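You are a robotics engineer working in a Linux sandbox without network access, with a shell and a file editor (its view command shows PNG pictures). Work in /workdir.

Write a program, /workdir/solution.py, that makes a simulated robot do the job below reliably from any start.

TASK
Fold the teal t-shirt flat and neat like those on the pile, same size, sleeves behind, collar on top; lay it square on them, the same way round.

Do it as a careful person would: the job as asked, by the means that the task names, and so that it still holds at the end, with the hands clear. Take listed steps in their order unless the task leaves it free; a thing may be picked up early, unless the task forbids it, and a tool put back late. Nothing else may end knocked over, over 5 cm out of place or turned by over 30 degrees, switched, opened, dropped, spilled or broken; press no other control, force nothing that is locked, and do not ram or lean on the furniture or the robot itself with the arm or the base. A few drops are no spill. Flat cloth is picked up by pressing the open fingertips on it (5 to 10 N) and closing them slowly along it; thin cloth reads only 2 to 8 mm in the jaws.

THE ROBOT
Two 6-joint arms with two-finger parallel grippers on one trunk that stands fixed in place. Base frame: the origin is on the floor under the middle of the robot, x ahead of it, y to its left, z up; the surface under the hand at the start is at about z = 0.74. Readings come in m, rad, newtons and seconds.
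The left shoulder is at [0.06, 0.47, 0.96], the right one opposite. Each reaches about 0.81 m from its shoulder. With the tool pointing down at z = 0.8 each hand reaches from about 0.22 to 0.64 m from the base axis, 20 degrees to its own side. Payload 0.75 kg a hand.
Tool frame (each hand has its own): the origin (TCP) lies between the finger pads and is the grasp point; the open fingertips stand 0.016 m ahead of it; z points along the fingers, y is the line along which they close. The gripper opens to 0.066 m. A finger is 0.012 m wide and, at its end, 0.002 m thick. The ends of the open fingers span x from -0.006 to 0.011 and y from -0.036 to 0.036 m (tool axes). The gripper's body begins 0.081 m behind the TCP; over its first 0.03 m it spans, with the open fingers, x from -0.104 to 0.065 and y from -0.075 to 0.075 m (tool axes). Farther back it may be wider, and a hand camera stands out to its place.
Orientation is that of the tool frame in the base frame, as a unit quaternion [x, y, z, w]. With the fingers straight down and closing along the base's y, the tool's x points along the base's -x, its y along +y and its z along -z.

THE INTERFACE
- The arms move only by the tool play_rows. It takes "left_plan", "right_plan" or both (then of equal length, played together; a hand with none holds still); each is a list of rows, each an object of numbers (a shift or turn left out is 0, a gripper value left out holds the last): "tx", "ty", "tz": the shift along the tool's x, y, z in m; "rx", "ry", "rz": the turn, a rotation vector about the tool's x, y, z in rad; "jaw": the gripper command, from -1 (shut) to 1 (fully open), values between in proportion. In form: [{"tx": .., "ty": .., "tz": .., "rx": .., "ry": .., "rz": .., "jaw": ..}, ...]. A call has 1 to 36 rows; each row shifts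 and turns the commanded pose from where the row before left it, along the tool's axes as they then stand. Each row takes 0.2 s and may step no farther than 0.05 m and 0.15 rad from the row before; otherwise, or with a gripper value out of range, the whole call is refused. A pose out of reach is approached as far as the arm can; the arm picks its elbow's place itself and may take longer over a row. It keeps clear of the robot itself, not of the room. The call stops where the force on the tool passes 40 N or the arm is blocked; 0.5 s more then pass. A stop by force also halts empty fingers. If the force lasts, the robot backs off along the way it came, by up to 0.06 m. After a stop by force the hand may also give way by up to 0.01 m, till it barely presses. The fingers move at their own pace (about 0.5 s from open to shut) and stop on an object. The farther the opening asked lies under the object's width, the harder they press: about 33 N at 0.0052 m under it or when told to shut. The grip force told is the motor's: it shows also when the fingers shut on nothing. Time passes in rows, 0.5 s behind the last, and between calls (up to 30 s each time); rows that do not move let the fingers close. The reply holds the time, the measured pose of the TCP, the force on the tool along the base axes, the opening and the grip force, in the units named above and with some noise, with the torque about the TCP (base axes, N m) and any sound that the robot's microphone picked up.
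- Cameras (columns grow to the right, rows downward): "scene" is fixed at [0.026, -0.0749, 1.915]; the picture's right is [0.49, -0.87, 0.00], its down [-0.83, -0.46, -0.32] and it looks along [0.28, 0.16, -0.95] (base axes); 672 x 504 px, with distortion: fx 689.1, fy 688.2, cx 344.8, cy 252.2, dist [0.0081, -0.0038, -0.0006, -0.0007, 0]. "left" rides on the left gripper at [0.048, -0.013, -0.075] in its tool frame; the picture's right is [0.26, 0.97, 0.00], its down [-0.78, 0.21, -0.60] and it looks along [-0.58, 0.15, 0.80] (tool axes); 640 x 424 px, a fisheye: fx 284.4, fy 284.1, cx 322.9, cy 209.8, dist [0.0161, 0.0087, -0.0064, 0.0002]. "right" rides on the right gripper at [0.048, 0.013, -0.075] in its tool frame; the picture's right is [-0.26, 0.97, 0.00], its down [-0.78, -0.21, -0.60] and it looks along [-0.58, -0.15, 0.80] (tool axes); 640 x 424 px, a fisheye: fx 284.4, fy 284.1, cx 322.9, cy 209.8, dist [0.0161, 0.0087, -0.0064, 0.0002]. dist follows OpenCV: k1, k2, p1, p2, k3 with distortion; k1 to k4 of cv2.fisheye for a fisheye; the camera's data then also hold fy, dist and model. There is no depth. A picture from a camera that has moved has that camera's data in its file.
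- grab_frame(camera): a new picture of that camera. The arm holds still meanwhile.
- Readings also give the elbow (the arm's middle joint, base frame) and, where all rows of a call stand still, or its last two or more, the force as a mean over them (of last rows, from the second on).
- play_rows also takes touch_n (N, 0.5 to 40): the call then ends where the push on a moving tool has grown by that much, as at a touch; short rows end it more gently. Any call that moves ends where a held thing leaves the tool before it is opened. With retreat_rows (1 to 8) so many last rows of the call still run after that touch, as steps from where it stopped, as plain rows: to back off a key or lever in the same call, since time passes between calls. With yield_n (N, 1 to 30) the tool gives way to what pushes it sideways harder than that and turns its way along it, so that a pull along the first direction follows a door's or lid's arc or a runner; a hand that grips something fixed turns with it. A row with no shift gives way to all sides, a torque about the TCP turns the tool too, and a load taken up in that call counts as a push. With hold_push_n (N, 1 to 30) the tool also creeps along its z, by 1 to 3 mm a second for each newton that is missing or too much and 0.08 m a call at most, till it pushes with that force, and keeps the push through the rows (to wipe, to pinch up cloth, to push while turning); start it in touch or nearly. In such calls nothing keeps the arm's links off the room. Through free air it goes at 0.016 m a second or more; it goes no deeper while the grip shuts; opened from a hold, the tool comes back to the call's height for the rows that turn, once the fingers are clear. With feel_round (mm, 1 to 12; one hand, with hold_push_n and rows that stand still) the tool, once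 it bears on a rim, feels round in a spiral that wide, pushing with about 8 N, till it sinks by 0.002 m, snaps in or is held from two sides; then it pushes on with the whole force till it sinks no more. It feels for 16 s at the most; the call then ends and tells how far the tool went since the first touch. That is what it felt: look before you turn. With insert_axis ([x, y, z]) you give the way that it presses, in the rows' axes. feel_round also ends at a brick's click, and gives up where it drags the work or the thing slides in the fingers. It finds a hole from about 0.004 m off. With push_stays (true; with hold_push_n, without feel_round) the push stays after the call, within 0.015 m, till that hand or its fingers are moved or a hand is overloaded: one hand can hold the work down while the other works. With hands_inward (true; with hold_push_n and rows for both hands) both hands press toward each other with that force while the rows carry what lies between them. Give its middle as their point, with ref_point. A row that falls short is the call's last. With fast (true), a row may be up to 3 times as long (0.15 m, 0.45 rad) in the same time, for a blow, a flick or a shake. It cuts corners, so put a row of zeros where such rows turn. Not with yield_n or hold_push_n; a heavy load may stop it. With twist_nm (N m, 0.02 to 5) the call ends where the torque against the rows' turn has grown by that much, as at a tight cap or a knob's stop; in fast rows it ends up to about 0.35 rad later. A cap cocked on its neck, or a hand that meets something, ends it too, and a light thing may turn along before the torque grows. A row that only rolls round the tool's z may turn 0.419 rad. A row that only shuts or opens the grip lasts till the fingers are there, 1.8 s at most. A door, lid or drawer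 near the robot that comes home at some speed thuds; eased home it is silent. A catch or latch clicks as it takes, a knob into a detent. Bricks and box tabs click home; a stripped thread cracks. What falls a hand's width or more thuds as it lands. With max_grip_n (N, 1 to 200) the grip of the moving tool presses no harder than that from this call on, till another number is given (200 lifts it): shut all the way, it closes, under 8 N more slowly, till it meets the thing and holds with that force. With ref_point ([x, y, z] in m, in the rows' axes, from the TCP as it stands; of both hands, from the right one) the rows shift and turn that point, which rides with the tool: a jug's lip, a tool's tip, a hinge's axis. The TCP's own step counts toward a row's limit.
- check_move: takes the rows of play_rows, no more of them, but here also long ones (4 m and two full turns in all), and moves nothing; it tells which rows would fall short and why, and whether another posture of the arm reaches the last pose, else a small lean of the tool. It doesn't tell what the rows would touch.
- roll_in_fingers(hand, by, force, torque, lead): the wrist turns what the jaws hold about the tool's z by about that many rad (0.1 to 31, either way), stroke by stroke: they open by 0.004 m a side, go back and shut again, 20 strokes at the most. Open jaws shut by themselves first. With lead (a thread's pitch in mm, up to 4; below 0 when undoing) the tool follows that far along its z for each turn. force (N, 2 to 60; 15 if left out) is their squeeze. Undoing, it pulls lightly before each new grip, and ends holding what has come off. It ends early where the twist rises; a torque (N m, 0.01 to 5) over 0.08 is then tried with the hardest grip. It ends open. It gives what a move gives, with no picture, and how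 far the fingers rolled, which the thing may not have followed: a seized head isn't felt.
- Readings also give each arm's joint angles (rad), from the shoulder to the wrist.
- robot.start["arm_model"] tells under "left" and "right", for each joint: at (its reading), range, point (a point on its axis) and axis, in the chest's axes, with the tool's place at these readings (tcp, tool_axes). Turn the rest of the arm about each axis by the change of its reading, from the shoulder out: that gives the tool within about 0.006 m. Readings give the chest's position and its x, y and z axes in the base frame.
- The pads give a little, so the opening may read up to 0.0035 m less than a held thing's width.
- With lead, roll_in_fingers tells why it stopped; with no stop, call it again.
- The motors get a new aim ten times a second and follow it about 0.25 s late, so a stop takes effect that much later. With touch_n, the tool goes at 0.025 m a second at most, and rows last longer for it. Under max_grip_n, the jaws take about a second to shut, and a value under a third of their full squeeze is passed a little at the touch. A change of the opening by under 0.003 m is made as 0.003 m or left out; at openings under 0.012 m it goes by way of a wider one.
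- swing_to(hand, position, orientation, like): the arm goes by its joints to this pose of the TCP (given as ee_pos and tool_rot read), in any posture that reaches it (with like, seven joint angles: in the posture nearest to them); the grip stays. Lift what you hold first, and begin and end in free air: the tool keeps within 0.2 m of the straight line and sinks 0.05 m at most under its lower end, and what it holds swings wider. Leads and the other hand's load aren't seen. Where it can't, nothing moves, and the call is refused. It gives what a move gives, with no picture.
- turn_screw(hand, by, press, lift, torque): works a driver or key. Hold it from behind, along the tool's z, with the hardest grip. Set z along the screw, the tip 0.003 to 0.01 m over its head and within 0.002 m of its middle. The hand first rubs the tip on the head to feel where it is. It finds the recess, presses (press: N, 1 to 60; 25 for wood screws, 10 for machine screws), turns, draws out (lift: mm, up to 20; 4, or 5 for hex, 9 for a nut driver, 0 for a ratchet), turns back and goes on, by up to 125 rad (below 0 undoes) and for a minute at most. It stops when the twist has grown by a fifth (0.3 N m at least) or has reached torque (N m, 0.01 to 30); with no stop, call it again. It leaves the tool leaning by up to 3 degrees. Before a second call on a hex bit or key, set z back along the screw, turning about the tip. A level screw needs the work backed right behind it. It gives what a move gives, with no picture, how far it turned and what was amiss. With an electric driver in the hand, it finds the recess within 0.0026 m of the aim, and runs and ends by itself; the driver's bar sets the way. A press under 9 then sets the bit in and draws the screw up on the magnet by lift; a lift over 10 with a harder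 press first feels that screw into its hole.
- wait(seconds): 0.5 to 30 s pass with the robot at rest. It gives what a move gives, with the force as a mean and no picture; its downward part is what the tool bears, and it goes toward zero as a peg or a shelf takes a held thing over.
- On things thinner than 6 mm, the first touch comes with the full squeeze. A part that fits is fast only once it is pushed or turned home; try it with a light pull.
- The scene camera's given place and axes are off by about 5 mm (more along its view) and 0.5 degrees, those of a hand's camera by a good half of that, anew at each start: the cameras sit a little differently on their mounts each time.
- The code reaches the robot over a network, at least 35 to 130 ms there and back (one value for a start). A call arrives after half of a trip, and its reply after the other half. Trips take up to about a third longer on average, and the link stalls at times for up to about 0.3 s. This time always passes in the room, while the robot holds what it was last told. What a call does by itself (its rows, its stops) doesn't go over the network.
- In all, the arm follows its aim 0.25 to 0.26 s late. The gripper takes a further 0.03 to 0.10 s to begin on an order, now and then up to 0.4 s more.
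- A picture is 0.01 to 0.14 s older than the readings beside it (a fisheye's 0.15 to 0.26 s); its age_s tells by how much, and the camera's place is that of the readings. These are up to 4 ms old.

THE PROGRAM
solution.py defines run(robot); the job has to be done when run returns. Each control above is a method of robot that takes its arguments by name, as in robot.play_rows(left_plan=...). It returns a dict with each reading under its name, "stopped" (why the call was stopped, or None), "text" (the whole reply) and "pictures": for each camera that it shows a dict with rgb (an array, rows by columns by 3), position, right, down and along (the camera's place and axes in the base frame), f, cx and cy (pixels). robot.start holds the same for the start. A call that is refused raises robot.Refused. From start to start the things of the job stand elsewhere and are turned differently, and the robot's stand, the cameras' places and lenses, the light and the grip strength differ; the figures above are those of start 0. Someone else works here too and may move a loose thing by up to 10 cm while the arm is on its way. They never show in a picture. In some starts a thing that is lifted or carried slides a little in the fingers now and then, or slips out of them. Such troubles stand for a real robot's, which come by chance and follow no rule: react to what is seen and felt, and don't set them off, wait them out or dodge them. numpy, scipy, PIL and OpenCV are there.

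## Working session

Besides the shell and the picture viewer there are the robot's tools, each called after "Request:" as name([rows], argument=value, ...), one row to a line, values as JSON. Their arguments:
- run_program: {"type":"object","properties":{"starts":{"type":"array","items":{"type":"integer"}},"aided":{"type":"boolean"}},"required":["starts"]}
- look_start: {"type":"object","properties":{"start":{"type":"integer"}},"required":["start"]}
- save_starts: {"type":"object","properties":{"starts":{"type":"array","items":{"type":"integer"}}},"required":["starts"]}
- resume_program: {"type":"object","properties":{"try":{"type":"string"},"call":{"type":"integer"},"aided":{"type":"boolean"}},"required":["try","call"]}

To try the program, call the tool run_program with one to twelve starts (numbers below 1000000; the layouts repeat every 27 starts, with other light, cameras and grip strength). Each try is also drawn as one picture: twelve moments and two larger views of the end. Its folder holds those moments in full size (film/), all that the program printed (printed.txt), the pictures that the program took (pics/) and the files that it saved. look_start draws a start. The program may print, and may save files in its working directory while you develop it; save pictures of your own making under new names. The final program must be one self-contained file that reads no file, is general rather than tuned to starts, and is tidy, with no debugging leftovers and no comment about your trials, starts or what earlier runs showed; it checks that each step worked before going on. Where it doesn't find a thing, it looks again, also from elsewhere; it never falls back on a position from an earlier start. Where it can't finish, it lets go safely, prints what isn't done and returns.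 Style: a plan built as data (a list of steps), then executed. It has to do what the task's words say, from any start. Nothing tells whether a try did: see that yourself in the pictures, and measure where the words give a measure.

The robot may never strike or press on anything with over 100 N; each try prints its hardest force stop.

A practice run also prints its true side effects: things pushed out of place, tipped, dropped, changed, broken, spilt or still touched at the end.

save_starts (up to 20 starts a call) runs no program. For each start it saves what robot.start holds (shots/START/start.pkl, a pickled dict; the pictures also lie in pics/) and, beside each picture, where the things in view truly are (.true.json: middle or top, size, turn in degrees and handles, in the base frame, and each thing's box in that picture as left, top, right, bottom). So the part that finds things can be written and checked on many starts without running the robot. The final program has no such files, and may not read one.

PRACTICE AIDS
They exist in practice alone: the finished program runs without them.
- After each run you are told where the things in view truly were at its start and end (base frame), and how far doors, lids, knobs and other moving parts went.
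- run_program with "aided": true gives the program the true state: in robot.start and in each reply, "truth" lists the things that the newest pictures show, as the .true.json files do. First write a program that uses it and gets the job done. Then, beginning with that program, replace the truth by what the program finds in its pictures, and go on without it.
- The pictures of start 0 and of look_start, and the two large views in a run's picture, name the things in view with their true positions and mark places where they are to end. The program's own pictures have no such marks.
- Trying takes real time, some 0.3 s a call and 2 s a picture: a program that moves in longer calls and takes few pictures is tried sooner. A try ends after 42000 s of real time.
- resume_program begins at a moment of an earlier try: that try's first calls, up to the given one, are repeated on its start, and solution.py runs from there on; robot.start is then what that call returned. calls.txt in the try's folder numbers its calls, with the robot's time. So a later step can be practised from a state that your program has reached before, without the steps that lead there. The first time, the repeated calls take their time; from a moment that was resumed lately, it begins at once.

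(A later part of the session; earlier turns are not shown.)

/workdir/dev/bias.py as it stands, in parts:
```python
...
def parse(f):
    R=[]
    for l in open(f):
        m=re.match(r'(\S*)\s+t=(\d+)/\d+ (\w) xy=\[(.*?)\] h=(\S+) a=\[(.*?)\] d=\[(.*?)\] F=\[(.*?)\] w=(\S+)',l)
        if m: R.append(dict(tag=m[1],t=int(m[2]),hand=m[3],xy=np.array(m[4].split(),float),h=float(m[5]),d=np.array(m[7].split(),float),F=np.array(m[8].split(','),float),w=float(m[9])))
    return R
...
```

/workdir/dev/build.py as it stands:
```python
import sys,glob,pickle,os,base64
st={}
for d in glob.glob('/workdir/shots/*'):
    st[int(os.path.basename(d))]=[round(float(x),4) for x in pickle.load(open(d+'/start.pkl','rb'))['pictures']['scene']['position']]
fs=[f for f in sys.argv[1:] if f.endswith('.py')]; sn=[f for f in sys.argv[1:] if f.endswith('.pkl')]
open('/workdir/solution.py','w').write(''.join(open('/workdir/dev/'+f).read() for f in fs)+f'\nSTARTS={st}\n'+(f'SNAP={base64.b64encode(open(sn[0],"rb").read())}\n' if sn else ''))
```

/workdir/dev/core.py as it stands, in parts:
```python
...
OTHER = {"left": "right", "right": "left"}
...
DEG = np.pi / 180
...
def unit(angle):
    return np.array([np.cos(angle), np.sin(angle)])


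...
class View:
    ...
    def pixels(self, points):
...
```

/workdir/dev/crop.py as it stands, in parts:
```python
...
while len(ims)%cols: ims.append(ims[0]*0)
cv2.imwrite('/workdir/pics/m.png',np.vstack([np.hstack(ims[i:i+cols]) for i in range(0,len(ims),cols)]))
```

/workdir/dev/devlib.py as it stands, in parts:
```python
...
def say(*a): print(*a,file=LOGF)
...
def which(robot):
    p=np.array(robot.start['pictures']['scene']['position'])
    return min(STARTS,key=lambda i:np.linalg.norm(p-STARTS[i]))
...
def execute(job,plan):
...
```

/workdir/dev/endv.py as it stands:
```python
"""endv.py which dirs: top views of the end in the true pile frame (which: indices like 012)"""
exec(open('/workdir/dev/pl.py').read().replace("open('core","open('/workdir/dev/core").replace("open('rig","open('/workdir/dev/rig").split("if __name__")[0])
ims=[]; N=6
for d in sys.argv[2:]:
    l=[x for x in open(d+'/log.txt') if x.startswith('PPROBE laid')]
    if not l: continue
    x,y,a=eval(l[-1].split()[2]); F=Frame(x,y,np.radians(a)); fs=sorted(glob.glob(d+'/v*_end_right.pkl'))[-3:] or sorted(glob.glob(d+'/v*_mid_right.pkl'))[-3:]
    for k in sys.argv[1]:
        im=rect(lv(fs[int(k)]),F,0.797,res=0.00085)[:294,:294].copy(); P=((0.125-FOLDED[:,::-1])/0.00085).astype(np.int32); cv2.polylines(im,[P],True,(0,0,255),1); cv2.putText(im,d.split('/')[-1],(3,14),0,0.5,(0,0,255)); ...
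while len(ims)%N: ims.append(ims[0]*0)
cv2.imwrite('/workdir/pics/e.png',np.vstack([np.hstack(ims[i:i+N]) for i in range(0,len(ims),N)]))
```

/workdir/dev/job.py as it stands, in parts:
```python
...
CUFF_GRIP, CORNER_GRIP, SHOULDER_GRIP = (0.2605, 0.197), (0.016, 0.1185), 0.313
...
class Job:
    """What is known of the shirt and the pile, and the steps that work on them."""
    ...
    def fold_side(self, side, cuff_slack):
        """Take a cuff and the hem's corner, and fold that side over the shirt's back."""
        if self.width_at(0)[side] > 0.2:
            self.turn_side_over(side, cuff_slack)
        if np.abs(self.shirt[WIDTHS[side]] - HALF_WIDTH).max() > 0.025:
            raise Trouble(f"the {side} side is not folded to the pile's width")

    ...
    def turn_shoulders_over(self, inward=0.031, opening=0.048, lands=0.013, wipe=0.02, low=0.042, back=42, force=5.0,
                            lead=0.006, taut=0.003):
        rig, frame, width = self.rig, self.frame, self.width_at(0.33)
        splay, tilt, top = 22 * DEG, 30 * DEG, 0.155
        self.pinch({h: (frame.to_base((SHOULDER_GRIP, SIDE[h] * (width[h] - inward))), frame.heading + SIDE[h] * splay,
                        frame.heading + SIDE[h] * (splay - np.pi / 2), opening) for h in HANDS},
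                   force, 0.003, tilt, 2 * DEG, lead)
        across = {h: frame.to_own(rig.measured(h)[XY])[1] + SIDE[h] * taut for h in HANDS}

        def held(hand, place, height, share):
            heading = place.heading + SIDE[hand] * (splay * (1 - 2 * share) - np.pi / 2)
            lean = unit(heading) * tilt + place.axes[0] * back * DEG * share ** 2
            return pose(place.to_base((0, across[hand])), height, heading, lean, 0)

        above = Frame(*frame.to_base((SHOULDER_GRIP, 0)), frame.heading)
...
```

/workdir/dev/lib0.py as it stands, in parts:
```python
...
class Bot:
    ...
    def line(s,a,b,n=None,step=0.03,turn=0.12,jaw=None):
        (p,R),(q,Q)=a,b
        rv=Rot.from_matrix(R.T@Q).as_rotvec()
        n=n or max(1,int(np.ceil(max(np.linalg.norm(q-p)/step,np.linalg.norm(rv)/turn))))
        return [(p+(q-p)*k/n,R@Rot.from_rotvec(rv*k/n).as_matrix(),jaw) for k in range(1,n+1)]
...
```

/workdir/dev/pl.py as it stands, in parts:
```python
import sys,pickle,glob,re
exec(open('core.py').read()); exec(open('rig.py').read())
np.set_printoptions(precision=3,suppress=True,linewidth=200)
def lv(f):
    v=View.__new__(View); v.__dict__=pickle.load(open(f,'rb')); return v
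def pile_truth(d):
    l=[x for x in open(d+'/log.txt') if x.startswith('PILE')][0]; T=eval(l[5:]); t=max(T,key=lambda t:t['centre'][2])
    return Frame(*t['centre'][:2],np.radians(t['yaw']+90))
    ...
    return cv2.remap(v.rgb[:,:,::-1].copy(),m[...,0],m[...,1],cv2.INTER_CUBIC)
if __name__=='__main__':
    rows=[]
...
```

```bash
cd /workdir/runs && cat > ../dev/gv.py <<'E'
"""gv.py z x0,x1,y0,y1 files: ortho views with the fingertips' contact spots of the next 'down' lines"""
exec(open('/workdir/dev/pl.py').read().replace("open('core","open('/workdir/dev/core").replace("open('rig","open('/workdir/dev/rig").split("if __name__")[0])
import os,re
z=float(sys.argv[1]); c=tuple(map(float,sys.argv[2].split(','))); ims=[]; W=500
for f in sys.argv[3:]:
    v=lv(f); res=(c[3]-c[2])/W; X,Y=np.meshgrid(np.arange(c[1],c[0],-res),c[3]-np.arange(W)*res,indexing='ij')
    m=v.pixels(np.stack([X,Y,X*0+z],-1)).astype(np.float32); im=cv2.remap(v.rgb[:,:,::-1].copy(),m[...,0],m[...,1],cv2.INTER_CUBIC)
    px=lambda p:(int((c[3]-p[1])/res),int((c[1]-p[0])/res))
    L=open(os.path.dirname(f)+'/log.txt').read().split('\n')
    k=[i for i,l in enumerate(L) if l.startswith('close')]
    for i in k:
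        h=L[i].split()[2]; j=max(n for n in range(i) if L[n].startswith('down') and L[n].split()[2]==h)
        g=lambda key,l:np.array(re.search(key+r'=\[([^\]]*)\]',l).group(1).split(),float)
        xy=g('xy',L[j]); a=np.radians(g(' a',L[j])[0]); w=float(re.search(r'w=([\d.]+)',L[j]).group(1))/1000
        for s in (1,-1):
            q=xy+s*w/2*unit(a+np.pi/2); cv2.line(im,px(q-0.007*unit(a)),px(q+0.007*unit(a)),(0,0,255),2)
        cv2.circle(im,px(g('xy',L[i])),3,(255,0,255),-1)
    cv2.putText(im,f[:-4],(3,14),0,0.45,(0,0,255)); ims.append(im)
while len(ims)%3: ims.append(ims[0]*0)
cv2.imwrite('/workdir/pics/m.png',np.vstack([np.hstack(ims[i:i+3]) for i in range(0,len(ims),3)]))
E
python3 ../dev/gv.py 0.748 0.45,0.66,-0.13,0.13 037_start18/v002* 037_start18/v005* 037_start18/v006* 036_start18/v002* 036_start18/v005* 036_start18/v006*
```

```text
(no output)
```

View /workdir/pics/m.png

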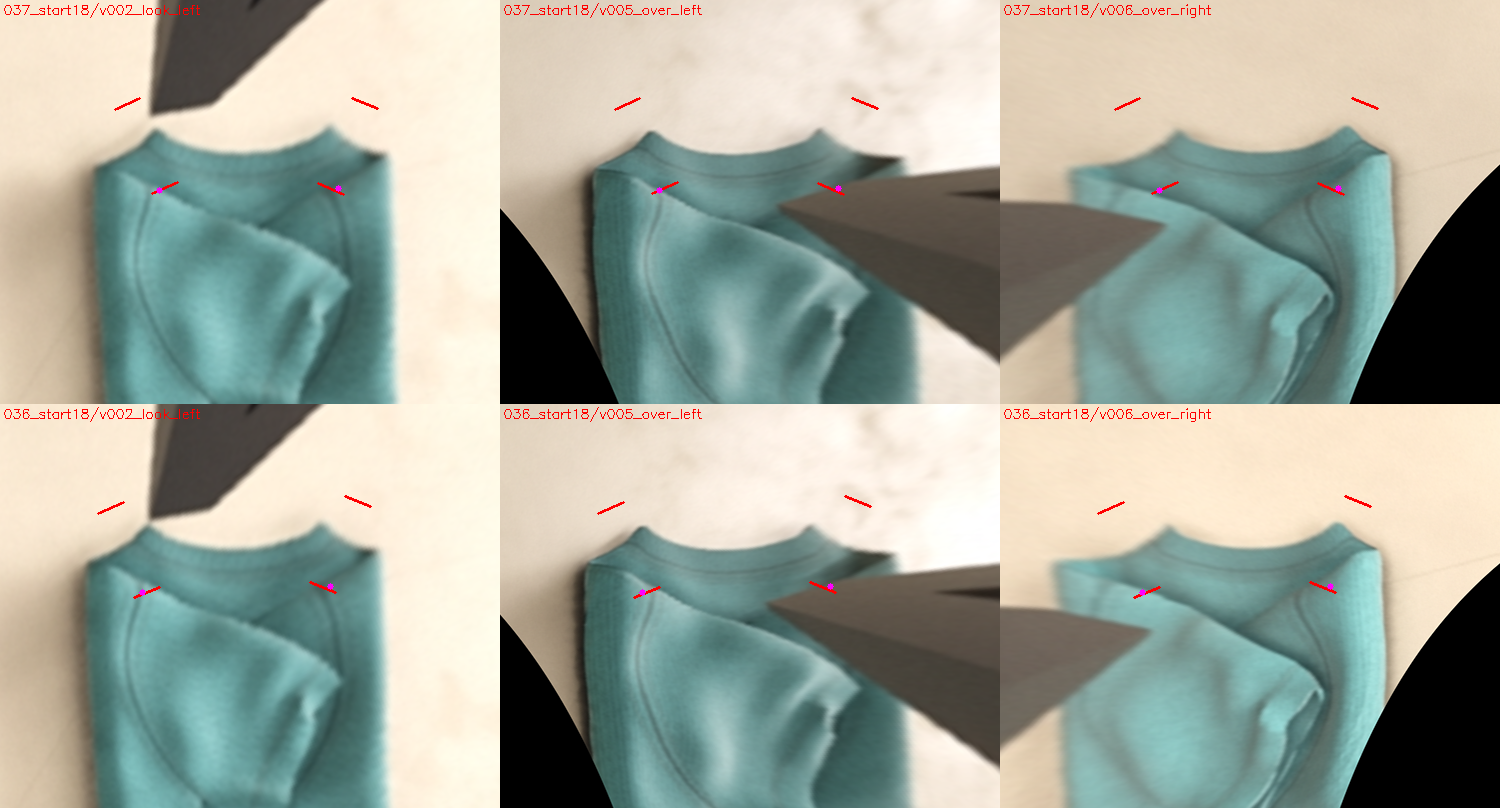

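```bash
cd /workdir/runs && for d in 02[0-9]_start* 03*_start*; do awk -v d=$d '/=====/{f=($2=="half")} f&&/^(close|lift)/{for(i=1;i<=NF;i++) if($i~/^w=/) s=s" "substr($1,1,1)$3$i} f&&/^aim/{a=a" "$0} END{if(s!="")print d,s,a}' $d/log.txt | cut -c1-200; done; grep -n "def fold_in_half" -A32 ../dev/job_v5.py | head -60
```

```text
029_start0  clw=4.0 crw=4.0 llw=3.8 lrw=3.8  aim left [2.5 0.6] aim right [ 2.9 -0.4]
029_start1  clw=3.5 crw=4.2 llw=3.5 lrw=3.5  aim left [ 3.3 -0.8] aim right [ 3.8 -0.8]
029_start12  clw=4.9 crw=4.7 llw=4.4 lrw=4.7  aim left [3.3 0.2] aim right [ 4.4 -1.6]
029_start14  clw=5.0 crw=3.8 llw=1.8 lrw=3.6  aim left [ 3.7 -0.2] aim right [ 2.7 -0.8]
029_start18  clw=4.1 crw=2.6 llw=3.7 lrw=2.6  aim left [-2. -1.] aim right [-1. -2.]
029_start21  clw=3.6 crw=4.0 llw=3.6 lrw=3.8  aim left [ 3.  -0.1] aim right [ 3.9 -0.4]
029_start22  clw=1.8 crw=4.7 llw=1.8 lrw=4.1  aim left [5.5 0.8] aim right [ 6.6 -1.7]
029_start26  clw=2.9 crw=2.9 llw=2.9 lrw=2.9  aim left [ 2.8 -0.3] aim right [ 3.9 -1.5]
029_start3  clw=3.0 crw=1.8 llw=3.0 lrw=1.8  aim left [ 2.3 -0.2] aim right [ 2.4 -0.4]
029_start4  clw=0.0 crw=3.8 clw=0.0 crw=3.8 clw=29.7 crw=29.7 clw=0.0 crw=0.6 clw=0.0 crw=0.6 clw=30.5 crw=29.5 clw=0.1 crw=1.5 clw=0.0 crw=1.5 clw=29.7 crw=30.4  aim left [4.9 0.6] aim right [ 5.8 -1
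029_start7  clw=4.8 crw=5.1 llw=4.4 lrw=4.4  aim left [ 2.3 -1.5] aim right [ 3.8 -1.7]
029_start9  clw=3.6 crw=5.2 llw=3.4 lrw=2.8  aim left [4.3 0.8] aim right [ 4.9 -1.1]
030_start18  clw=0.0 crw=1.9 clw=0.0 crw=1.9 clw=29.6 crw=29.6  aim left [-1.2  1.6] aim right [-1.5 -2.3] aim left [-0.7 -0.6] aim right [0.8 0.1]
031_start18  clw=2.2 crw=0.0 clw=2.2 crw=0.0 clw=30.3 crw=30.0  aim left [-2.3  0.5] aim right [-2.7 -3.5]
032_start18  clw=3.0 crw=3.3 llw=2.6 lrw=3.0  aim left [-2.2  0.9] aim right [-3.2 -3.7]
033_start18  clw=4.1 crw=3.7 llw=4.1 lrw=3.3  aim left [-2.1  0.3] aim right [-3.5 -4. ]
034_start18  clw=3.7 crw=3.7 llw=3.7 lrw=3.3  aim left [-2.3  1.2] aim right [-3.3 -3.6]
035_start18  clw=1.9 crw=0.0 clw=1.9 crw=0.0 clw=29.6 crw=30.0  aim left [-1.7  0.2] aim right [-2.6 -4.1]
036_start18  clw=3.0 crw=3.0 llw=3.0 lrw=2.6  aim left [-2.5  1.1] aim right [-3.7 -2.2]
037_start18  clw=1.5 crw=1.9 llw=0.0 lrw=1.1 llw=0.0 lrw=1.1 llw=0.0 lrw=1.1 llw=30.0 lrw=29.6  aim left [-4.7 -1. ] aim right [-5.8 -2.3]
304:    def fold_in_half(self, inset=0.014, opening=0.028, hem_end=0.33, wipe=0.025, roll=8, least=0.036, lean=18):
305-        """Take the hem with both hands and lay it on the shoulders."""
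306-        rig, frame, top = self.rig, self.frame, 0.16
307-        spots = {h: (inset, SIDE[h] * max(least, self.shirt[WIDTHS[h]][0] - 0.024)) for h in HANDS}
308-        self.pinch({h: (spots[h], np.pi, SIDE[h] * np.pi / 2, opening) for h in HANDS}, 7.0, 0.003, -lean * DEG, roll * DEG)
309-        tag('lift')  # DEV
310-        self.go({h: [changed(rig.at[h], push=0, height=0.015),
311-                     changed(rig.at[h], push=0, xy=frame.to_base((0.29 - frame.origin[0], spots[h][1])), height=top)]
312-                 for h in HANDS}, 0.1)
313-        self.check_grips(HANDS)
314-        self.shirt[:2] = frame.to_base((0.19 - frame.origin[0], 0))
315-        points = self.shirt_edges([rig.look(c) for c in ("scene", *HANDS)])
316-        u, v = self.frame.to_own(points).T
317-        points = points[(u > 0.23) & (np.abs(v) < 0.14)]
318-        self.shirt[:3], met = fit_shape(lambda n: shirt_shape(np.r_[n, self.shirt[3:]]), self.shirt[:3],
319-                                        (0.05, 0.005, 0.01), points)
320-        now = self.frame
321-        say('lifted', show(now), met.sum(), len(points))  # DEV
322-        probe(self, 'lift')  # DEV
323-        widening = {h: np.diff(self.shirt[WIDTHS[h]])[0] for h in HANDS}
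324-        paths = {}
325-        for hand in HANDS:
326-            start = rig.at[hand]
327-            end = now.to_base((hem_end - inset, spots[hand][1] + (widening["left"] - widening["right"]) / 2))
328-            paths[hand] = [rig.leaned(hand, changed(start, xy=start[XY] + (end - start[XY]) * np.sin(angle),
329-                                                    height=0.025 + (top - 0.025) * np.cos(angle) ** 1.3), spare=0.015)
330-                           for angle in np.linspace(0, 89.9, 9)[1:] * DEG]
331-        tag('lay')  # DEV
332-        self.go(paths, 0.12)
333-        self.check_grips(HANDS)
334-        probe(self, 'arc')  # DEV
335-        self.release({h: now.axes[0] * wipe for h in HANDS}, 0.026)
336-        probe(self, 'open')  # DEV
```

```bash
cd /workdir/dev && python3 - <<'E'
s=open('job.py').read()
def rep(a,b,n=1):
    global s
    assert s.count(a)==n,(a,s.count(a)); s=s.replace(a,b)
rep("lead=0.006, taut=0.003):","lead=0.006, taut=0.003, grip=0.313, roll=2):")
rep("(SHOULDER_GRIP, ","(grip, ",3)
rep("force, 0.003, tilt, 2 * DEG, lead)","force, 0.003, tilt, roll * DEG, lead)")
open('job.py','w').write(s)
E
cat > e26.py <<'E'

def run(robot):
    global TRIES
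    TRIES=2
    st=which(robot); job=Job(robot)
    H={'a':dict(inward=0.027),'b':dict(inward=0.028,grip=0.305,opening=0.054,lands=0.02),'c':dict(inward=0.028,grip=0.305,opening=0.054,lands=0.02,roll=4.5)}
    w={0:'a',1:'b',3:'c',14:'a',18:'b',26:'c',9:'a',21:'b',4:'c',7:'a',12:'b',22:'c'}[st]
    say('VARIANT',w)
    def side(job,first): job.fold_side(job.pile_hand if first else OTHER[job.pile_hand], 0.016 if first else 0.010)
    execute(job,[('survey',Job.survey,{}),('room',Job.make_room,{}),('slide',Job.straighten,{}),('flap1',side,dict(first=True)),('flap2',side,dict(first=False)),('half',Job.fold_in_half,H[w]),
      ('round',Job.turn_round,{}),('fetch',Job.fetch_pile,{}),('onpile',Job.lay_on_pile,{}),('back',Job.return_pile,{})])
E
python3 build.py core.py rig.py devlib.py job.py e26.py && python3 -c "import ast;ast.parse(open('/workdir/solution.py').read())"
```

```text
(no output)
```

Request:
run_program(starts=[0,1,3,14,18,26,9,21,4,7,12,22], aided=true)

```text
start 0: the program ran to its end; ended at 525 s after 354 calls; force stops 0; side effects: none; picture: runs/038_start0/film.png
truly, at the start (base frame, m): teal t-shirt middle [0.407, 0.119, 0.742], its own corners (two of the hem, then the upper outer ends) [[0.21, 0.006, 0.742], [0.241, 0.273, 0.745], [0.518, 0.316, 0.743], [0.47, -0.099, 0.743]], the middle of its top edge [0.566, 0.1, 0.742], 100% lying open; folded teal t-shirt middle [0.454, -0.296, 0.77], turned -77.0 degrees; folded teal t-shirt middle [0.454, -0.299, 0.75], turned -79.0 degrees
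truly, at the end (base frame, m): teal t-shirt middle [0.441, -0.299, 0.791], its own corners (two of the hem, then the upper outer ends) [[0.535, -0.215, 0.788], [0.547, -0.331, 0.798], [0.444, -0.296, 0.785], [0.451, -0.324, 0.79]], the middle of its top edge [0.493, -0.297, 0.786], 32% lying open; folded teal t-shirt middle [0.45, -0.288, 0.77], turned -76.0 degrees; folded teal t-shirt middle [0.448, -0.288, 0.75], turned -78.0 degrees

start 1: the program ran to its end; ended at 189 s after 134 calls; force stops 0; side effects: none; picture: runs/038_start1/film.png
truly, at the start (base frame, m): teal t-shirt middle [0.375, 0.033, 0.742], its own corners (two of the hem, then the upper outer ends) [[0.194, -0.104, 0.742], [0.191, 0.165, 0.745], [0.46, 0.243, 0.743], [0.465, -0.175, 0.743]], the middle of its top edge [0.535, 0.035, 0.742], 100% lying open; folded teal t-shirt middle [0.444, -0.388, 0.77], turned -122.0 degrees; folded teal t-shirt middle [0.436, -0.393, 0.75], turned -124.0 degrees
truly, at the end (base frame, m): teal t-shirt middle [0.479, -0.039, 0.743], its own corners (two of the hem, then the upper outer ends) [[0.305, -0.164, 0.742], [0.293, 0.088, 0.744], [0.56, 0.171, 0.743], [0.577, -0.226, 0.745]], the middle of its top edge [0.638, -0.036, 0.742], 100% lying open; folded teal t-shirt middle [0.444, -0.388, 0.77], turned -122.0 degrees; folded teal t-shirt middle [0.436, -0.393, 0.75], turned -124.0 degrees
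TROUBLE flap1 the cloth slipped from a hand
TROUBLE flap1 a hand did not get the cloth

start 3: the program ran to its end; ended at 241 s after 166 calls; force stops 0; side effects: club pile was pushed out of place; picture: runs/038_start3/film.png
truly, at the start (base frame, m): teal t-shirt middle [0.43, 0.125, 0.742], its own corners (two of the hem, then the upper outer ends) [[0.241, -0.001, 0.742], [0.254, 0.268, 0.745], [0.527, 0.329, 0.743], [0.507, -0.088, 0.743]], the middle of its top edge [0.59, 0.117, 0.742], 100% lying open; folded teal t-shirt middle [0.387, -0.222, 0.77], turned -92.0 degrees; folded teal t-shirt middle [0.384, -0.233, 0.75], turned -95.0 degrees
truly, at the end (base frame, m): teal t-shirt middle [0.469, -0.032, 0.743], its own corners (two of the hem, then the upper outer ends) [[0.293, -0.152, 0.747], [0.29, 0.104, 0.744], [0.556, 0.176, 0.743], [0.547, -0.22, 0.749]], the middle of its top edge [0.628, -0.033, 0.742], 100% lying open; folded teal t-shirt middle [0.389, -0.371, 0.77], turned -91.0 degrees; folded teal t-shirt middle [0.386, -0.381, 0.75], turned -94.0 degrees
TROUBLE flap1 the cloth slipped from a hand
TROUBLE flap1 a hand did not get the cloth

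start 14: the program ran to its end; ended at 611 s after 423 calls; force stops 0; side effects: club pile was pushed out of place; picture: runs/038_start14/film.png
truly, at the start (base frame, m): teal t-shirt middle [0.497, 0.073, 0.742], its own corners (two of the hem, then the upper outer ends) [[0.332, -0.082, 0.742], [0.3, 0.185, 0.745], [0.559, 0.292, 0.743], [0.609, -0.124, 0.743]], the middle of its top edge [0.656, 0.093, 0.742], 100% lying open; folded teal t-shirt middle [0.507, -0.236, 0.77], turned -67.0 degrees; folded teal t-shirt middle [0.507, -0.239, 0.75], turned -70.0 degrees
truly, at the end (base frame, m): teal t-shirt middle [0.366, -0.244, 0.776], its own corners (two of the hem, then the upper outer ends) [[0.423, -0.195, 0.75], [0.403, -0.306, 0.749], [0.392, -0.232, 0.762], [0.395, -0.268, 0.762]], the middle of its top edge [0.446, -0.264, 0.742], 30% lying open; folded teal t-shirt middle [0.262, -0.227, 0.77], turned -94.0 degrees; folded teal t-shirt middle [0.301, -0.241, 0.75], turned -100.0 degrees
TROUBLE back the pile does not slide into place
TROUBLE back the pile does not slide into place

start 18: the program ran to its end; ended at 517 s after 354 calls; force stops 0; side effects: none; picture: runs/038_start18/film.png
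truly, at the start (base frame, m): teal t-shirt middle [0.399, 0.023, 0.742], its own corners (two of the hem, then the upper outer ends) [[0.234, -0.133, 0.742], [0.202, 0.135, 0.745], [0.46, 0.242, 0.743], [0.511, -0.174, 0.743]], the middle of its top edge [0.558, 0.043, 0.742], 100% lying open; folded teal t-shirt middle [0.328, -0.321, 0.77], turned -83.0 degrees; folded teal t-shirt middle [0.328, -0.326, 0.75], turned -86.0 degrees
truly, at the end (base frame, m): teal t-shirt middle [0.321, -0.321, 0.788], its own corners (two of the hem, then the upper outer ends) [[0.381, -0.275, 0.776], [0.376, -0.344, 0.779], [0.363, -0.327, 0.781], [0.345, -0.35, 0.796]], the middle of its top edge [0.392, -0.326, 0.758], 28% lying open; folded teal t-shirt middle [0.267, -0.317, 0.77], turned -90.0 degrees; folded teal t-shirt middle [0.299, -0.328, 0.75], turned -95.0 degrees

start 26: the program ran to its end; ended at 442 s after 286 calls; force stops 0; side effects: none; picture: runs/038_start26/film.png
truly, at the start (base frame, m): teal t-shirt middle [0.376, -0.117, 0.742], its own corners (two of the hem, then the upper outer ends) [[0.208, -0.269, 0.742], [0.181, -0.001, 0.745], [0.442, 0.1, 0.743], [0.484, -0.316, 0.743]], the middle of its top edge [0.536, -0.101, 0.742], 100% lying open; folded teal t-shirt middle [0.34, -0.521, 0.77], turned -100.0 degrees; folded teal t-shirt middle [0.335, -0.536, 0.75], turned -103.0 degrees
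truly, at the end (base frame, m): teal t-shirt middle [0.343, -0.516, 0.789], its own corners (two of the hem, then the upper outer ends) [[0.415, -0.478, 0.77], [0.392, -0.571, 0.781], [0.371, -0.52, 0.786], [0.365, -0.489, 0.785]], the middle of its top edge [0.418, -0.528, 0.755], 30% lying open; folded teal t-shirt middle [0.298, -0.504, 0.77], turned -103.0 degrees; folded teal t-shirt middle [0.324, -0.527, 0.75], turned -104.0 degrees

start 9: the program ran to its end; ended at 379 s after 266 calls; force stops 0; side effects: club pile was pushed out of place; picture: runs/038_start9/film.png
truly, at the start (base frame, m): teal t-shirt middle [0.489, 0.145, 0.742], its own corners (two of the hem, then the upper outer ends) [[0.315, 0.0, 0.742], [0.299, 0.269, 0.745], [0.564, 0.359, 0.743], [0.589, -0.058, 0.743]], the middle of its top edge [0.649, 0.155, 0.742], 100% lying open
truly, at the end (base frame, m): teal t-shirt middle [0.594, 0.006, 0.752], its own corners (two of the hem, then the upper outer ends) [[0.664, 0.048, 0.747], [0.659, -0.028, 0.75], [0.634, 0.023, 0.746], [0.621, -0.014, 0.755]], the middle of its top edge [0.677, -0.009, 0.742], 30% lying open; folded teal t-shirt middle [0.584, -0.399, 0.77], turned -62.0 degrees; folded teal t-shirt middle [0.585, -0.404, 0.75], turned -64.0 degrees
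TROUBLE fetch the pile was not found
TROUBLE fetch the pile was not found

start 21: the program ran to its end; ended at 458 s after 323 calls; force stops 0; side effects: club pile was pushed out of place; picture: runs/038_start21/film.png
truly, at the start (base frame, m): teal t-shirt middle [0.453, 0.015, 0.742], its own corners (two of the hem, then the upper outer ends) [[0.277, -0.128, 0.742], [0.264, 0.141, 0.745], [0.53, 0.228, 0.743], [0.55, -0.19, 0.743]], the middle of its top edge [0.613, 0.023, 0.742], 100% lying open; folded teal t-shirt middle [0.457, -0.418, 0.77], turned -117.0 degrees; folded teal t-shirt middle [0.45, -0.426, 0.75], turned -119.0 degrees
truly, at the end (base frame, m): teal t-shirt middle [0.424, -0.413, 0.776], its own corners (two of the hem, then the upper outer ends) [[0.49, -0.369, 0.745], [0.455, -0.479, 0.746], [0.446, -0.427, 0.756], [0.448, -0.409, 0.757]], the middle of its top edge [0.49, -0.43, 0.742], 27% lying open; folded teal t-shirt middle [0.322, -0.395, 0.77], turned -100.0 degrees; folded teal t-shirt middle [0.35, -0.415, 0.75], turned -104.0 degrees
TROUBLE back the pile is not where it was
TROUBLE back the pile is not where it was

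start 4: the program ran to its end; ended at 433 s after 301 calls; force stops 0; side effects: none; picture: runs/038_start4/film.png
truly, at the start (base frame, m): teal t-shirt middle [0.436, 0.083, 0.742], its own corners (two of the hem, then the upper outer ends) [[0.232, -0.016, 0.742], [0.281, 0.249, 0.745], [0.56, 0.273, 0.743], [0.484, -0.138, 0.743]], the middle of its top edge [0.594, 0.054, 0.742], 100% lying open; folded teal t-shirt middle [0.383, -0.227, 0.77], turned -98.0 degrees; folded teal t-shirt middle [0.378, -0.242, 0.75], turned -100.0 degrees
truly, at the end (base frame, m): teal t-shirt middle [0.379, -0.225, 0.785], its own corners (two of the hem, then the upper outer ends) [[0.451, -0.184, 0.761], [0.428, -0.273, 0.771], [0.406, -0.206, 0.784], [0.409, -0.247, 0.789]], the middle of its top edge [0.448, -0.238, 0.745], 28% lying open; folded teal t-shirt middle [0.317, -0.214, 0.77], turned -99.0 degrees; folded teal t-shirt middle [0.347, -0.234, 0.75], turned -103.0 degrees

start 7: the program ran to its end; ended at 478 s after 319 calls; force stops 0; side effects: none; picture: runs/038_start7/film.png
truly, at the start (base frame, m): teal t-shirt middle [0.436, -0.134, 0.742], its own corners (two of the hem, then the upper outer ends) [[0.237, -0.241, 0.742], [0.276, 0.025, 0.745], [0.553, 0.061, 0.743], [0.493, -0.353, 0.743]], the middle of its top edge [0.596, -0.157, 0.742], 100% lying open; folded teal t-shirt middle [0.403, -0.478, 0.77], turned -57.0 degrees; folded teal t-shirt middle [0.404, -0.487, 0.75], turned -60.0 degrees
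truly, at the end (base frame, m): teal t-shirt middle [0.394, -0.489, 0.787], its own corners (two of the hem, then the upper outer ends) [[0.433, -0.396, 0.782], [0.476, -0.502, 0.761], [0.434, -0.511, 0.785], [0.39, -0.461, 0.785]], the middle of its top edge [0.467, -0.461, 0.762], 31% lying open; folded teal t-shirt middle [0.356, -0.483, 0.77], turned -82.0 degrees; folded teal t-shirt middle [0.383, -0.483, 0.75], turned -86.0 degrees

start 12: the program ran to its end; ended at 481 s after 320 calls; force stops 0; side effects: none; picture: runs/038_start12/film.png
truly, at the start (base frame, m): teal t-shirt middle [0.427, 0.051, 0.742], its own corners (two of the hem, then the upper outer ends) [[0.263, -0.105, 0.742], [0.229, 0.162, 0.745], [0.487, 0.27, 0.743], [0.54, -0.145, 0.743]], the middle of its top edge [0.586, 0.071, 0.742], 100% lying open; folded teal t-shirt middle [0.509, -0.287, 0.77], turned -121.0 degrees; folded teal t-shirt middle [0.501, -0.292, 0.75], turned -124.0 degrees
truly, at the end (base frame, m): teal t-shirt middle [0.504, -0.279, 0.79], its own corners (two of the hem, then the upper outer ends) [[0.59, -0.265, 0.78], [0.55, -0.339, 0.784], [0.541, -0.273, 0.785], [0.521, -0.312, 0.797]], the middle of its top edge [0.575, -0.314, 0.767], 30% lying open; folded teal t-shirt middle [0.477, -0.265, 0.77], turned -117.0 degrees; folded teal t-shirt middle [0.491, -0.286, 0.75], turned -119.0 degrees

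start 22: the program ran to its end; ended at 487 s after 340 calls; force stops 0; side effects: club pile was pushed out of place; picture: runs/038_start22/film.png
truly, at the start (base frame, m): teal t-shirt middle [0.417, -0.041, 0.742], its own corners (two of the hem, then the upper outer ends) [[0.239, -0.181, 0.742], [0.23, 0.088, 0.745], [0.498, 0.171, 0.743], [0.511, -0.247, 0.743]], the middle of its top edge [0.577, -0.036, 0.742], 100% lying open; folded teal t-shirt middle [0.404, -0.407, 0.77], turned -50.0 degrees; folded teal t-shirt middle [0.405, -0.417, 0.75], turned -53.0 degrees
truly, at the end (base frame, m): teal t-shirt middle [0.59, -0.001, 0.752], its own corners (two of the hem, then the upper outer ends) [[0.667, 0.037, 0.748], [0.65, -0.063, 0.755], [0.62, -0.037, 0.745], [0.628, -0.004, 0.745]], the middle of its top edge [0.673, -0.016, 0.747], 29% lying open
TROUBLE fetch the pile does not slide into place
TROUBLE fetch the pile does not slide into place
```

```bash
cd /workdir/runs; for s in 0 18 26 4; do echo "#### $s"; grep -E "^(=====|VARI|PPROBE|TROUB|found|folded|laid|follow|goal|disc|close|lift|lay|drag)" 038_start$s/log.txt | sed -E 's/ t=[0-9]+\/[0-9]+//; s/ F=\[.*\]//' | cut -c1-170 | awk '/=====/{printf "%s ",$2; next}{print}' | sed -n '/^half/,$p'; done | head -150
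```

```text
#### 0
half found (0.259,-0.014,6.2) [ 80.  80.  86.  61. -10.] 354 420 stray 0
found (0.260,-0.018,6.2) [ 83.  85.  83.  56. -10.] 362 425 stray 0
close    l xy=[0.566 0.077] h=4.7 a=[-61.  13. -27.] d=[7.7 5.  2.7] w=2.8 g=4
close    r xy=[ 0.575 -0.019] h=1.9 a=[74. 12. 46.] d=[ 7.5 -4.   1.4] w=1.6 g=2
lift     l xy=[0.565 0.079] h=151.3 a=[-75.  11. -28.] d=[ 0.3 -0.7 -3.7] w=1.8 g=33
lift     r xy=[ 0.577 -0.022] h=149.9 a=[88. 11. 35.] d=[ 1.3 -0.4 -5.1] w=1.0 g=0
follow (0.322,0.010,7.6) (0.340,-0.009,6.2) 40 110
lay      l xy=[0.332 0.062] h=43.7 a=[-104.   35.  -23.] d=[3.3 1.1 1.7] w=1.8 g=33
lay      r xy=[ 0.346 -0.039] h=47.2 a=[119.  28.  32.] d=[3.9 0.6 5.2] w=1.0 g=0
found (0.635,0.155,-151.7) [ 82.  77.  65.  96. 172.] 239 310 stray 0
round found (0.340,-0.027,11.4) [ 82.  71.  58. 105. 166.] 226 299 stray 0
found (0.344,0.004,2.9) [ 82.  74.  61. 102. 169.] 203 282 stray 0
fetch folded (0.456,-0.392,14.0)
goal (0.374,-0.003,2.9)
disc [-0.035  0.01 ]
folded (0.385,-0.008,2.1)
PPROBE pile (0.387,-0.006,2.0) 2 (290,52,-25) (288,-43,-16) (197,12,-35) (196,-19,-28) (253,0,-28) (196,8,-27) top 6
disc [-0.036  0.009]
folded (0.378,-0.001,2.1)
PPROBE pile (0.379,0.001,2.0) 2 (297,45,-25) (296,-50,-16) (205,4,-35) (204,-27,-28) (260,-8,-28) (204,0,-27) top 6
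onpile close    l xy=[0.529 0.039] h=6.5 a=[ 93.   6. -16.] d=[-0.8 -7.   4. ] w=6.0 g=7
close    r xy=[ 0.531 -0.03 ] h=5.0 a=[-87.   4.  17.] d=[-2.9  6.6  3.8] w=3.4 g=33
lift     l xy=[0.519 0.05 ] h=77.0 a=[ 93.   1. -16.] d=[-0.3  1.2 -3. ] w=2.8 g=33
lift     r xy=[ 0.523 -0.039] h=76.0 a=[-87.   1.  18.] d=[-0.5  0.6 -4. ] w=3.2 g=33
lay      l xy=[0.303 0.04 ] h=59.8 a=[ 92.   1. -16.] d=[ 2.5 -0.5  1.8] w=2.8 g=33
lay      r xy=[ 0.306 -0.048] h=58.7 a=[-88.   0.  16.] d=[ 2.8 -0.2  0.7] w=3.2 g=33
folded (0.377,-0.009,2.6)
laid (-0.001,-0.008,0.5)
PPROBE laid (0.379,0.001,2.0) 2 (97,47,8) (82,-66,18) (-8,-5,5) (-8,-34,13) (37,-19,11) (-12,-8,12) top 42
back disc [-0.053 -0.004]
folded (0.453,-0.303,11.7)
PPROBE pile (0.450,-0.288,14.0) 2 (100,50,8) (83,-65,18) (-7,-6,5) (-7,-35,10) (39,-19,6) (-11,-8,11) top 41
PPROBE laid (0.450,-0.288,14.0) 2 (100,50,8) (83,-65,18) (-7,-6,5) (-7,-35,10) (39,-19,6) (-11,-8,11) top 41
#### 18
half found (0.258,-0.002,5.2) [ 71.  67.  89.  76. -10.] 354 422 stray 0
close    l xy=[0.553 0.069] h=3.3 a=[-62.  13. -27.] d=[6.8 5.2 1.5] w=4.4 g=8
close    r xy=[ 0.565 -0.032] h=3.3 a=[73. 13. 46.] d=[ 7.9 -8.6  3.5] w=5.2 g=4
lift     l xy=[0.556 0.069] h=153.7 a=[-76.  11. -28.] d=[-1.4 -3.9 -1.3] w=4.1 g=7
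lift     r xy=[ 0.569 -0.04 ] h=149.4 a=[86.  8. 32.] d=[ 1.1 -5.  -5.6] w=2.2 g=34
follow (0.329,0.014,5.0) (0.338,0.005,5.2) 136 154
lay      l xy=[0.358 0.062] h=77.1 a=[-105.   32.  -25.] d=[13.   4.3 35.1] w=4.1 g=5
lay      r xy=[ 0.371 -0.05 ] h=83.3 a=[115.  26.  31.] d=[16.2  0.4 41.3] w=2.2 g=33
lay      l xy=[0.345 0.06 ] h=37.4 a=[-107.   33.  -24.] d=[ 0.3  2.2 -4.6] w=4.1 g=6
lay      r xy=[ 0.352 -0.049] h=36.9 a=[117.  28.  30.] d=[-2.4  0.7 -5.1] w=2.2 g=33
found (0.652,0.039,-176.2) [ 90.  87.  73.  72. 177.] 226 310 stray 0
round found (0.343,0.060,-12.7) [ 92.  79.  74.  72. 177.] 139 198 stray 0
found (0.339,0.004,-0.5) [ 93.  78.  72.  71. 176.] 129 193 stray 0
fetch folded (0.329,-0.383,7.7)
goal (0.375,0.009,-0.5)
disc [-0.035  0.009]
folded (0.380,0.007,-1.3)
PPROBE pile (0.379,0.009,-2.0) 2 (265,50,-28) (262,-18,-29) (252,4,-35) (232,-21,-21) (300,4,-38) (210,7,-28) top -8
onpile close    l xy=[0.532 0.043] h=6.0 a=[ 88.   5. -17.] d=[-2.  -6.4  3.5] w=3.3 g=32
close    r xy=[ 0.531 -0.034] h=4.8 a=[-90.   5.  16.] d=[-3.5  3.3  2.3] w=3.3 g=33
lift     l xy=[0.525 0.053] h=77.5 a=[ 89.   1. -17.] d=[ 1.2  1.4 -2.5] w=3.3 g=33
lift     r xy=[ 0.522 -0.038] h=76.2 a=[-91.   2.  18.] d=[-0.9 -1.6 -3.8] w=3.0 g=33
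lay      l xy=[0.308 0.052] h=58.2 a=[ 89.  -0. -16.] d=[ 0.4 -0.2  0.2] w=3.3 g=33
lay      r xy=[ 0.308 -0.037] h=58.2 a=[-91.   0.  16.] d=[ 2.3 -1.6  0.2] w=3.0 g=33
folded (0.360,0.005,-6.9)
laid (-0.019,-0.002,-5.6)
PPROBE laid (0.321,0.012,-1.0) 2 (110,41,-4) (105,-28,0) (93,-10,2) (74,-32,20) (125,-8,-21) (52,-3,9) top 35
back disc [-0.026 -0.005]
folded (0.324,-0.325,2.0)
PPROBE pile (0.278,-0.316,2.0) 2 (110,42,-2) (105,-26,1) (92,-10,2) (73,-33,17) (123,-8,-20) (50,-3,9) top 35
disc [-0.034 -0.004]
folded (0.311,-0.326,-3.9)
PPROBE pile (0.267,-0.317,0.0) 2 (113,41,-4) (108,-26,0) (95,-10,1) (76,-32,16) (125,-9,-22) (53,-4,8) top 35
disc [-0.031 -0.005]
folded (0.313,-0.326,-3.6)
PPROBE pile (0.267,-0.317,0.0) 2 (113,41,-4) (108,-26,-1) (95,-10,1) (77,-32,16) (125,-9,-22) (53,-4,8) top 35
PPROBE laid (0.267,-0.317,0.0) 2 (113,41,-4) (108,-26,-1) (95,-10,1) (77,-32,16) (125,-9,-22) (53,-4,8) top 35
#### 26
half found (0.257,-0.008,5.5) [ 76.  81.  86.  74. -10.] 378 434 stray 0
close    l xy=[0.557 0.078] h=5.1 a=[-62.  11. -29.] d=[9.1 6.4 4.2] w=4.4 g=5
close    r xy=[ 0.565 -0.032] h=2.1 a=[73. 10. 47.] d=[ 7.1 -6.1  3.2] w=4.9 g=5
lift     l xy=[0.554 0.08 ] h=152.8 a=[-76.  11. -28.] d=[-1.1 -0.3 -2.2] w=4.4 g=4
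lift     r xy=[ 0.564 -0.035] h=152.4 a=[87.  8. 32.] d=[-1.4  0.4 -2.6] w=4.7 g=5
follow (0.330,-0.002,5.4) (0.337,-0.001,5.5) 105 131
lay      l xy=[0.359 0.053] h=75.4 a=[-105.   32.  -25.] d=[13.3  1.9 33.4] w=4.2 g=4
lay      r xy=[ 0.375 -0.061] h=83.7 a=[115.  26.  31.] d=[18.1  2.8 41.7] w=4.6 g=3
lay      l xy=[0.355 0.054] h=70.6 a=[-105.   31.  -25.] d=[ 9.2  2.9 28.6] w=4.2 g=4
lay      r xy=[ 0.368 -0.063] h=76.4 a=[115.  25.  30.] d=[11.8  1.4 34.4] w=4.6 g=3
found (0.660,0.033,-174.8) [ 93.  99.  72.  79. 183.] 241 317 stray 0
round found (0.339,0.024,-4.4) [ 95.  93.  72.  82. 172.] 216 300 stray 0
fetch folded (0.342,-0.526,-10.0)
goal (0.371,0.028,-4.4)
disc [-0.035  0.009]
folded (0.374,0.023,-5.8)
PPROBE pile (0.370,0.028,-6.0) 2 (279,61,-31) (269,-30,-25) (237,8,-35) (228,42,-35) (305,10,-38) (214,9,-28) top -5
onpile close    l xy=[0.531 0.054] h=6.0 a=[ 85.   4. -17.] d=[-2.6 -5.9  3.5] w=3.4 g=33
close    r xy=[ 0.522 -0.022] h=3.5 a=[-93.   6.  15.] d=[-4.9  6.6  1.1] w=1.7 g=33
lift     l xy=[0.522 0.06 ] h=77.5 a=[ 85.  -1. -16.] d=[-0.7 -1.2 -2.5] w=3.2 g=33
lift     r xy=[ 0.515 -0.026] h=77.4 a=[-94.   4.  18.] d=[-0.6  1.1 -2.6] w=1.7 g=33
lay      l xy=[0.305 0.075] h=57.7 a=[ 84.  -2. -15.] d=[ 1.1  0.4 -0.3] w=3.2 g=33
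lay      r xy=[ 0.296 -0.013] h=58.6 a=[-96.   2.  16.] d=[ 1.  -0.1  0.6] w=1.7 g=34
folded (0.368,0.014,-4.9)
laid (-0.005,-0.010,0.9)
PPROBE laid (0.322,0.036,-9.0) 2 (108,53,-10) (105,-41,2) (75,1,6) (61,31,5) (123,6,-23) (46,0,9) top 31
back disc [-0.022 -0.002]
folded (0.339,-0.530,-8.4)
PPROBE pile (0.298,-0.504,-13.0) 2 (108,51,-10) (106,-44,1) (74,0,6) (61,29,5) (122,3,-25) (46,-1,9) top 32
PPROBE laid (0.298,-0.504,-13.0) 2 (108,51,-10) (106,-44,1) (74,0,6) (61,29,5) (122,3,-25) (46,-1,9) top 32
#### 4
half found (0.256,-0.005,1.9) [ 78.  83.  83.  67. -10.] 370 444 stray 0
close    l xy=[0.558 0.064] h=1.1 a=[-66.   9. -29.] d=[7.8 5.4 3.1] w=4.6 g=5
close    r xy=[ 0.564 -0.042] h=2.5 a=[69. 10. 38.] d=[10.  -7.8  3.2] w=4.7 g=4
lift     l xy=[0.557 0.065] h=151.5 a=[-80.  10. -29.] d=[-2.1 -2.  -3.5] w=4.5 g=5
lift     r xy=[ 0.563 -0.047] h=151.0 a=[83.  7. 29.] d=[ 0.4 -2.  -4. ] w=2.6 g=33
follow (0.332,-0.001,2.5) (0.336,-0.003,1.9) 115 141
lay      l xy=[0.352 0.052] h=44.6 a=[-109.   32.  -27.] d=[ 3.1 -0.   2.6] w=4.4 g=5
lay      r xy=[ 0.359 -0.058] h=43.4 a=[114.  30.  29.] d=[4.7 1.7 1.4] w=2.5 g=33
found (0.662,0.028,-174.9) [ 87.  84.  80.  81. 181.] 265 325 stray 0
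round found (0.336,0.032,-4.7) [ 80.  87.  76.  83. 175.] 238 300 stray 0
fetch folded (0.379,-0.375,-6.8)
goal (0.371,0.031,-4.7)
disc [-0.036  0.009]
folded (0.377,0.027,-5.2)
PPROBE pile (0.384,0.029,-6.0) 2 (278,49,-26) (268,-30,-27) (237,29,-35) (239,-13,-28) (302,5,-38) (212,7,-28) top -6
onpile close    l xy=[0.532 0.058] h=3.5 a=[ 85.   4. -16.] d=[-1.6 -1.9  1. ] w=3.0 g=11
close    r xy=[ 0.522 -0.02 ] h=4.3 a=[-94.   6.  16.] d=[-3.4  4.5  2.5] w=3.3 g=33
lift     l xy=[0.524 0.065] h=76.2 a=[ 85.  -1. -16.] d=[ 1.7  2.8 -3.8] w=2.8 g=11
lift     r xy=[ 0.518 -0.026] h=80.1 a=[-95.   4.  18.] d=[ 2.7 -0.9  0.1] w=3.0 g=34
lay      l xy=[0.309 0.079] h=56.1 a=[ 85.  -1. -16.] d=[ 0.5  1.3 -1.9] w=2.8 g=11
lay      r xy=[ 0.3   -0.014] h=54.2 a=[-95.   2.  15.] d=[-0.6 -3.9 -3.8] w=2.9 g=33
folded (0.360,0.021,-6.4)
laid (-0.016,-0.007,-1.1)
PPROBE laid (0.318,0.036,-7.0) 2 (127,48,-17) (116,-41,-7) (86,21,4) (94,-19,11) (133,-3,-32) (62,-1,6) top 29
back disc [-0.024 -0.004]
folded (0.361,-0.231,-6.3)
PPROBE pile (0.317,-0.214,-9.0) 2 (127,50,-19) (118,-40,-9) (86,21,4) (96,-18,9) (133,-3,-35) (62,-1,5) top 29
PPROBE laid (0.317,-0.214,-9.0) 2 (127,50,-19) (118,-40,-9) (86,21,4) (96,-18,9) (133,-3,-35) (62,-1,5) top 29
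```

```bash
cd /workdir/runs && python3 ../dev/endv.py 01 038_start0 038_start18 038_start26 038_start4 038_start7 038_start12
```

```text
(no output)
```

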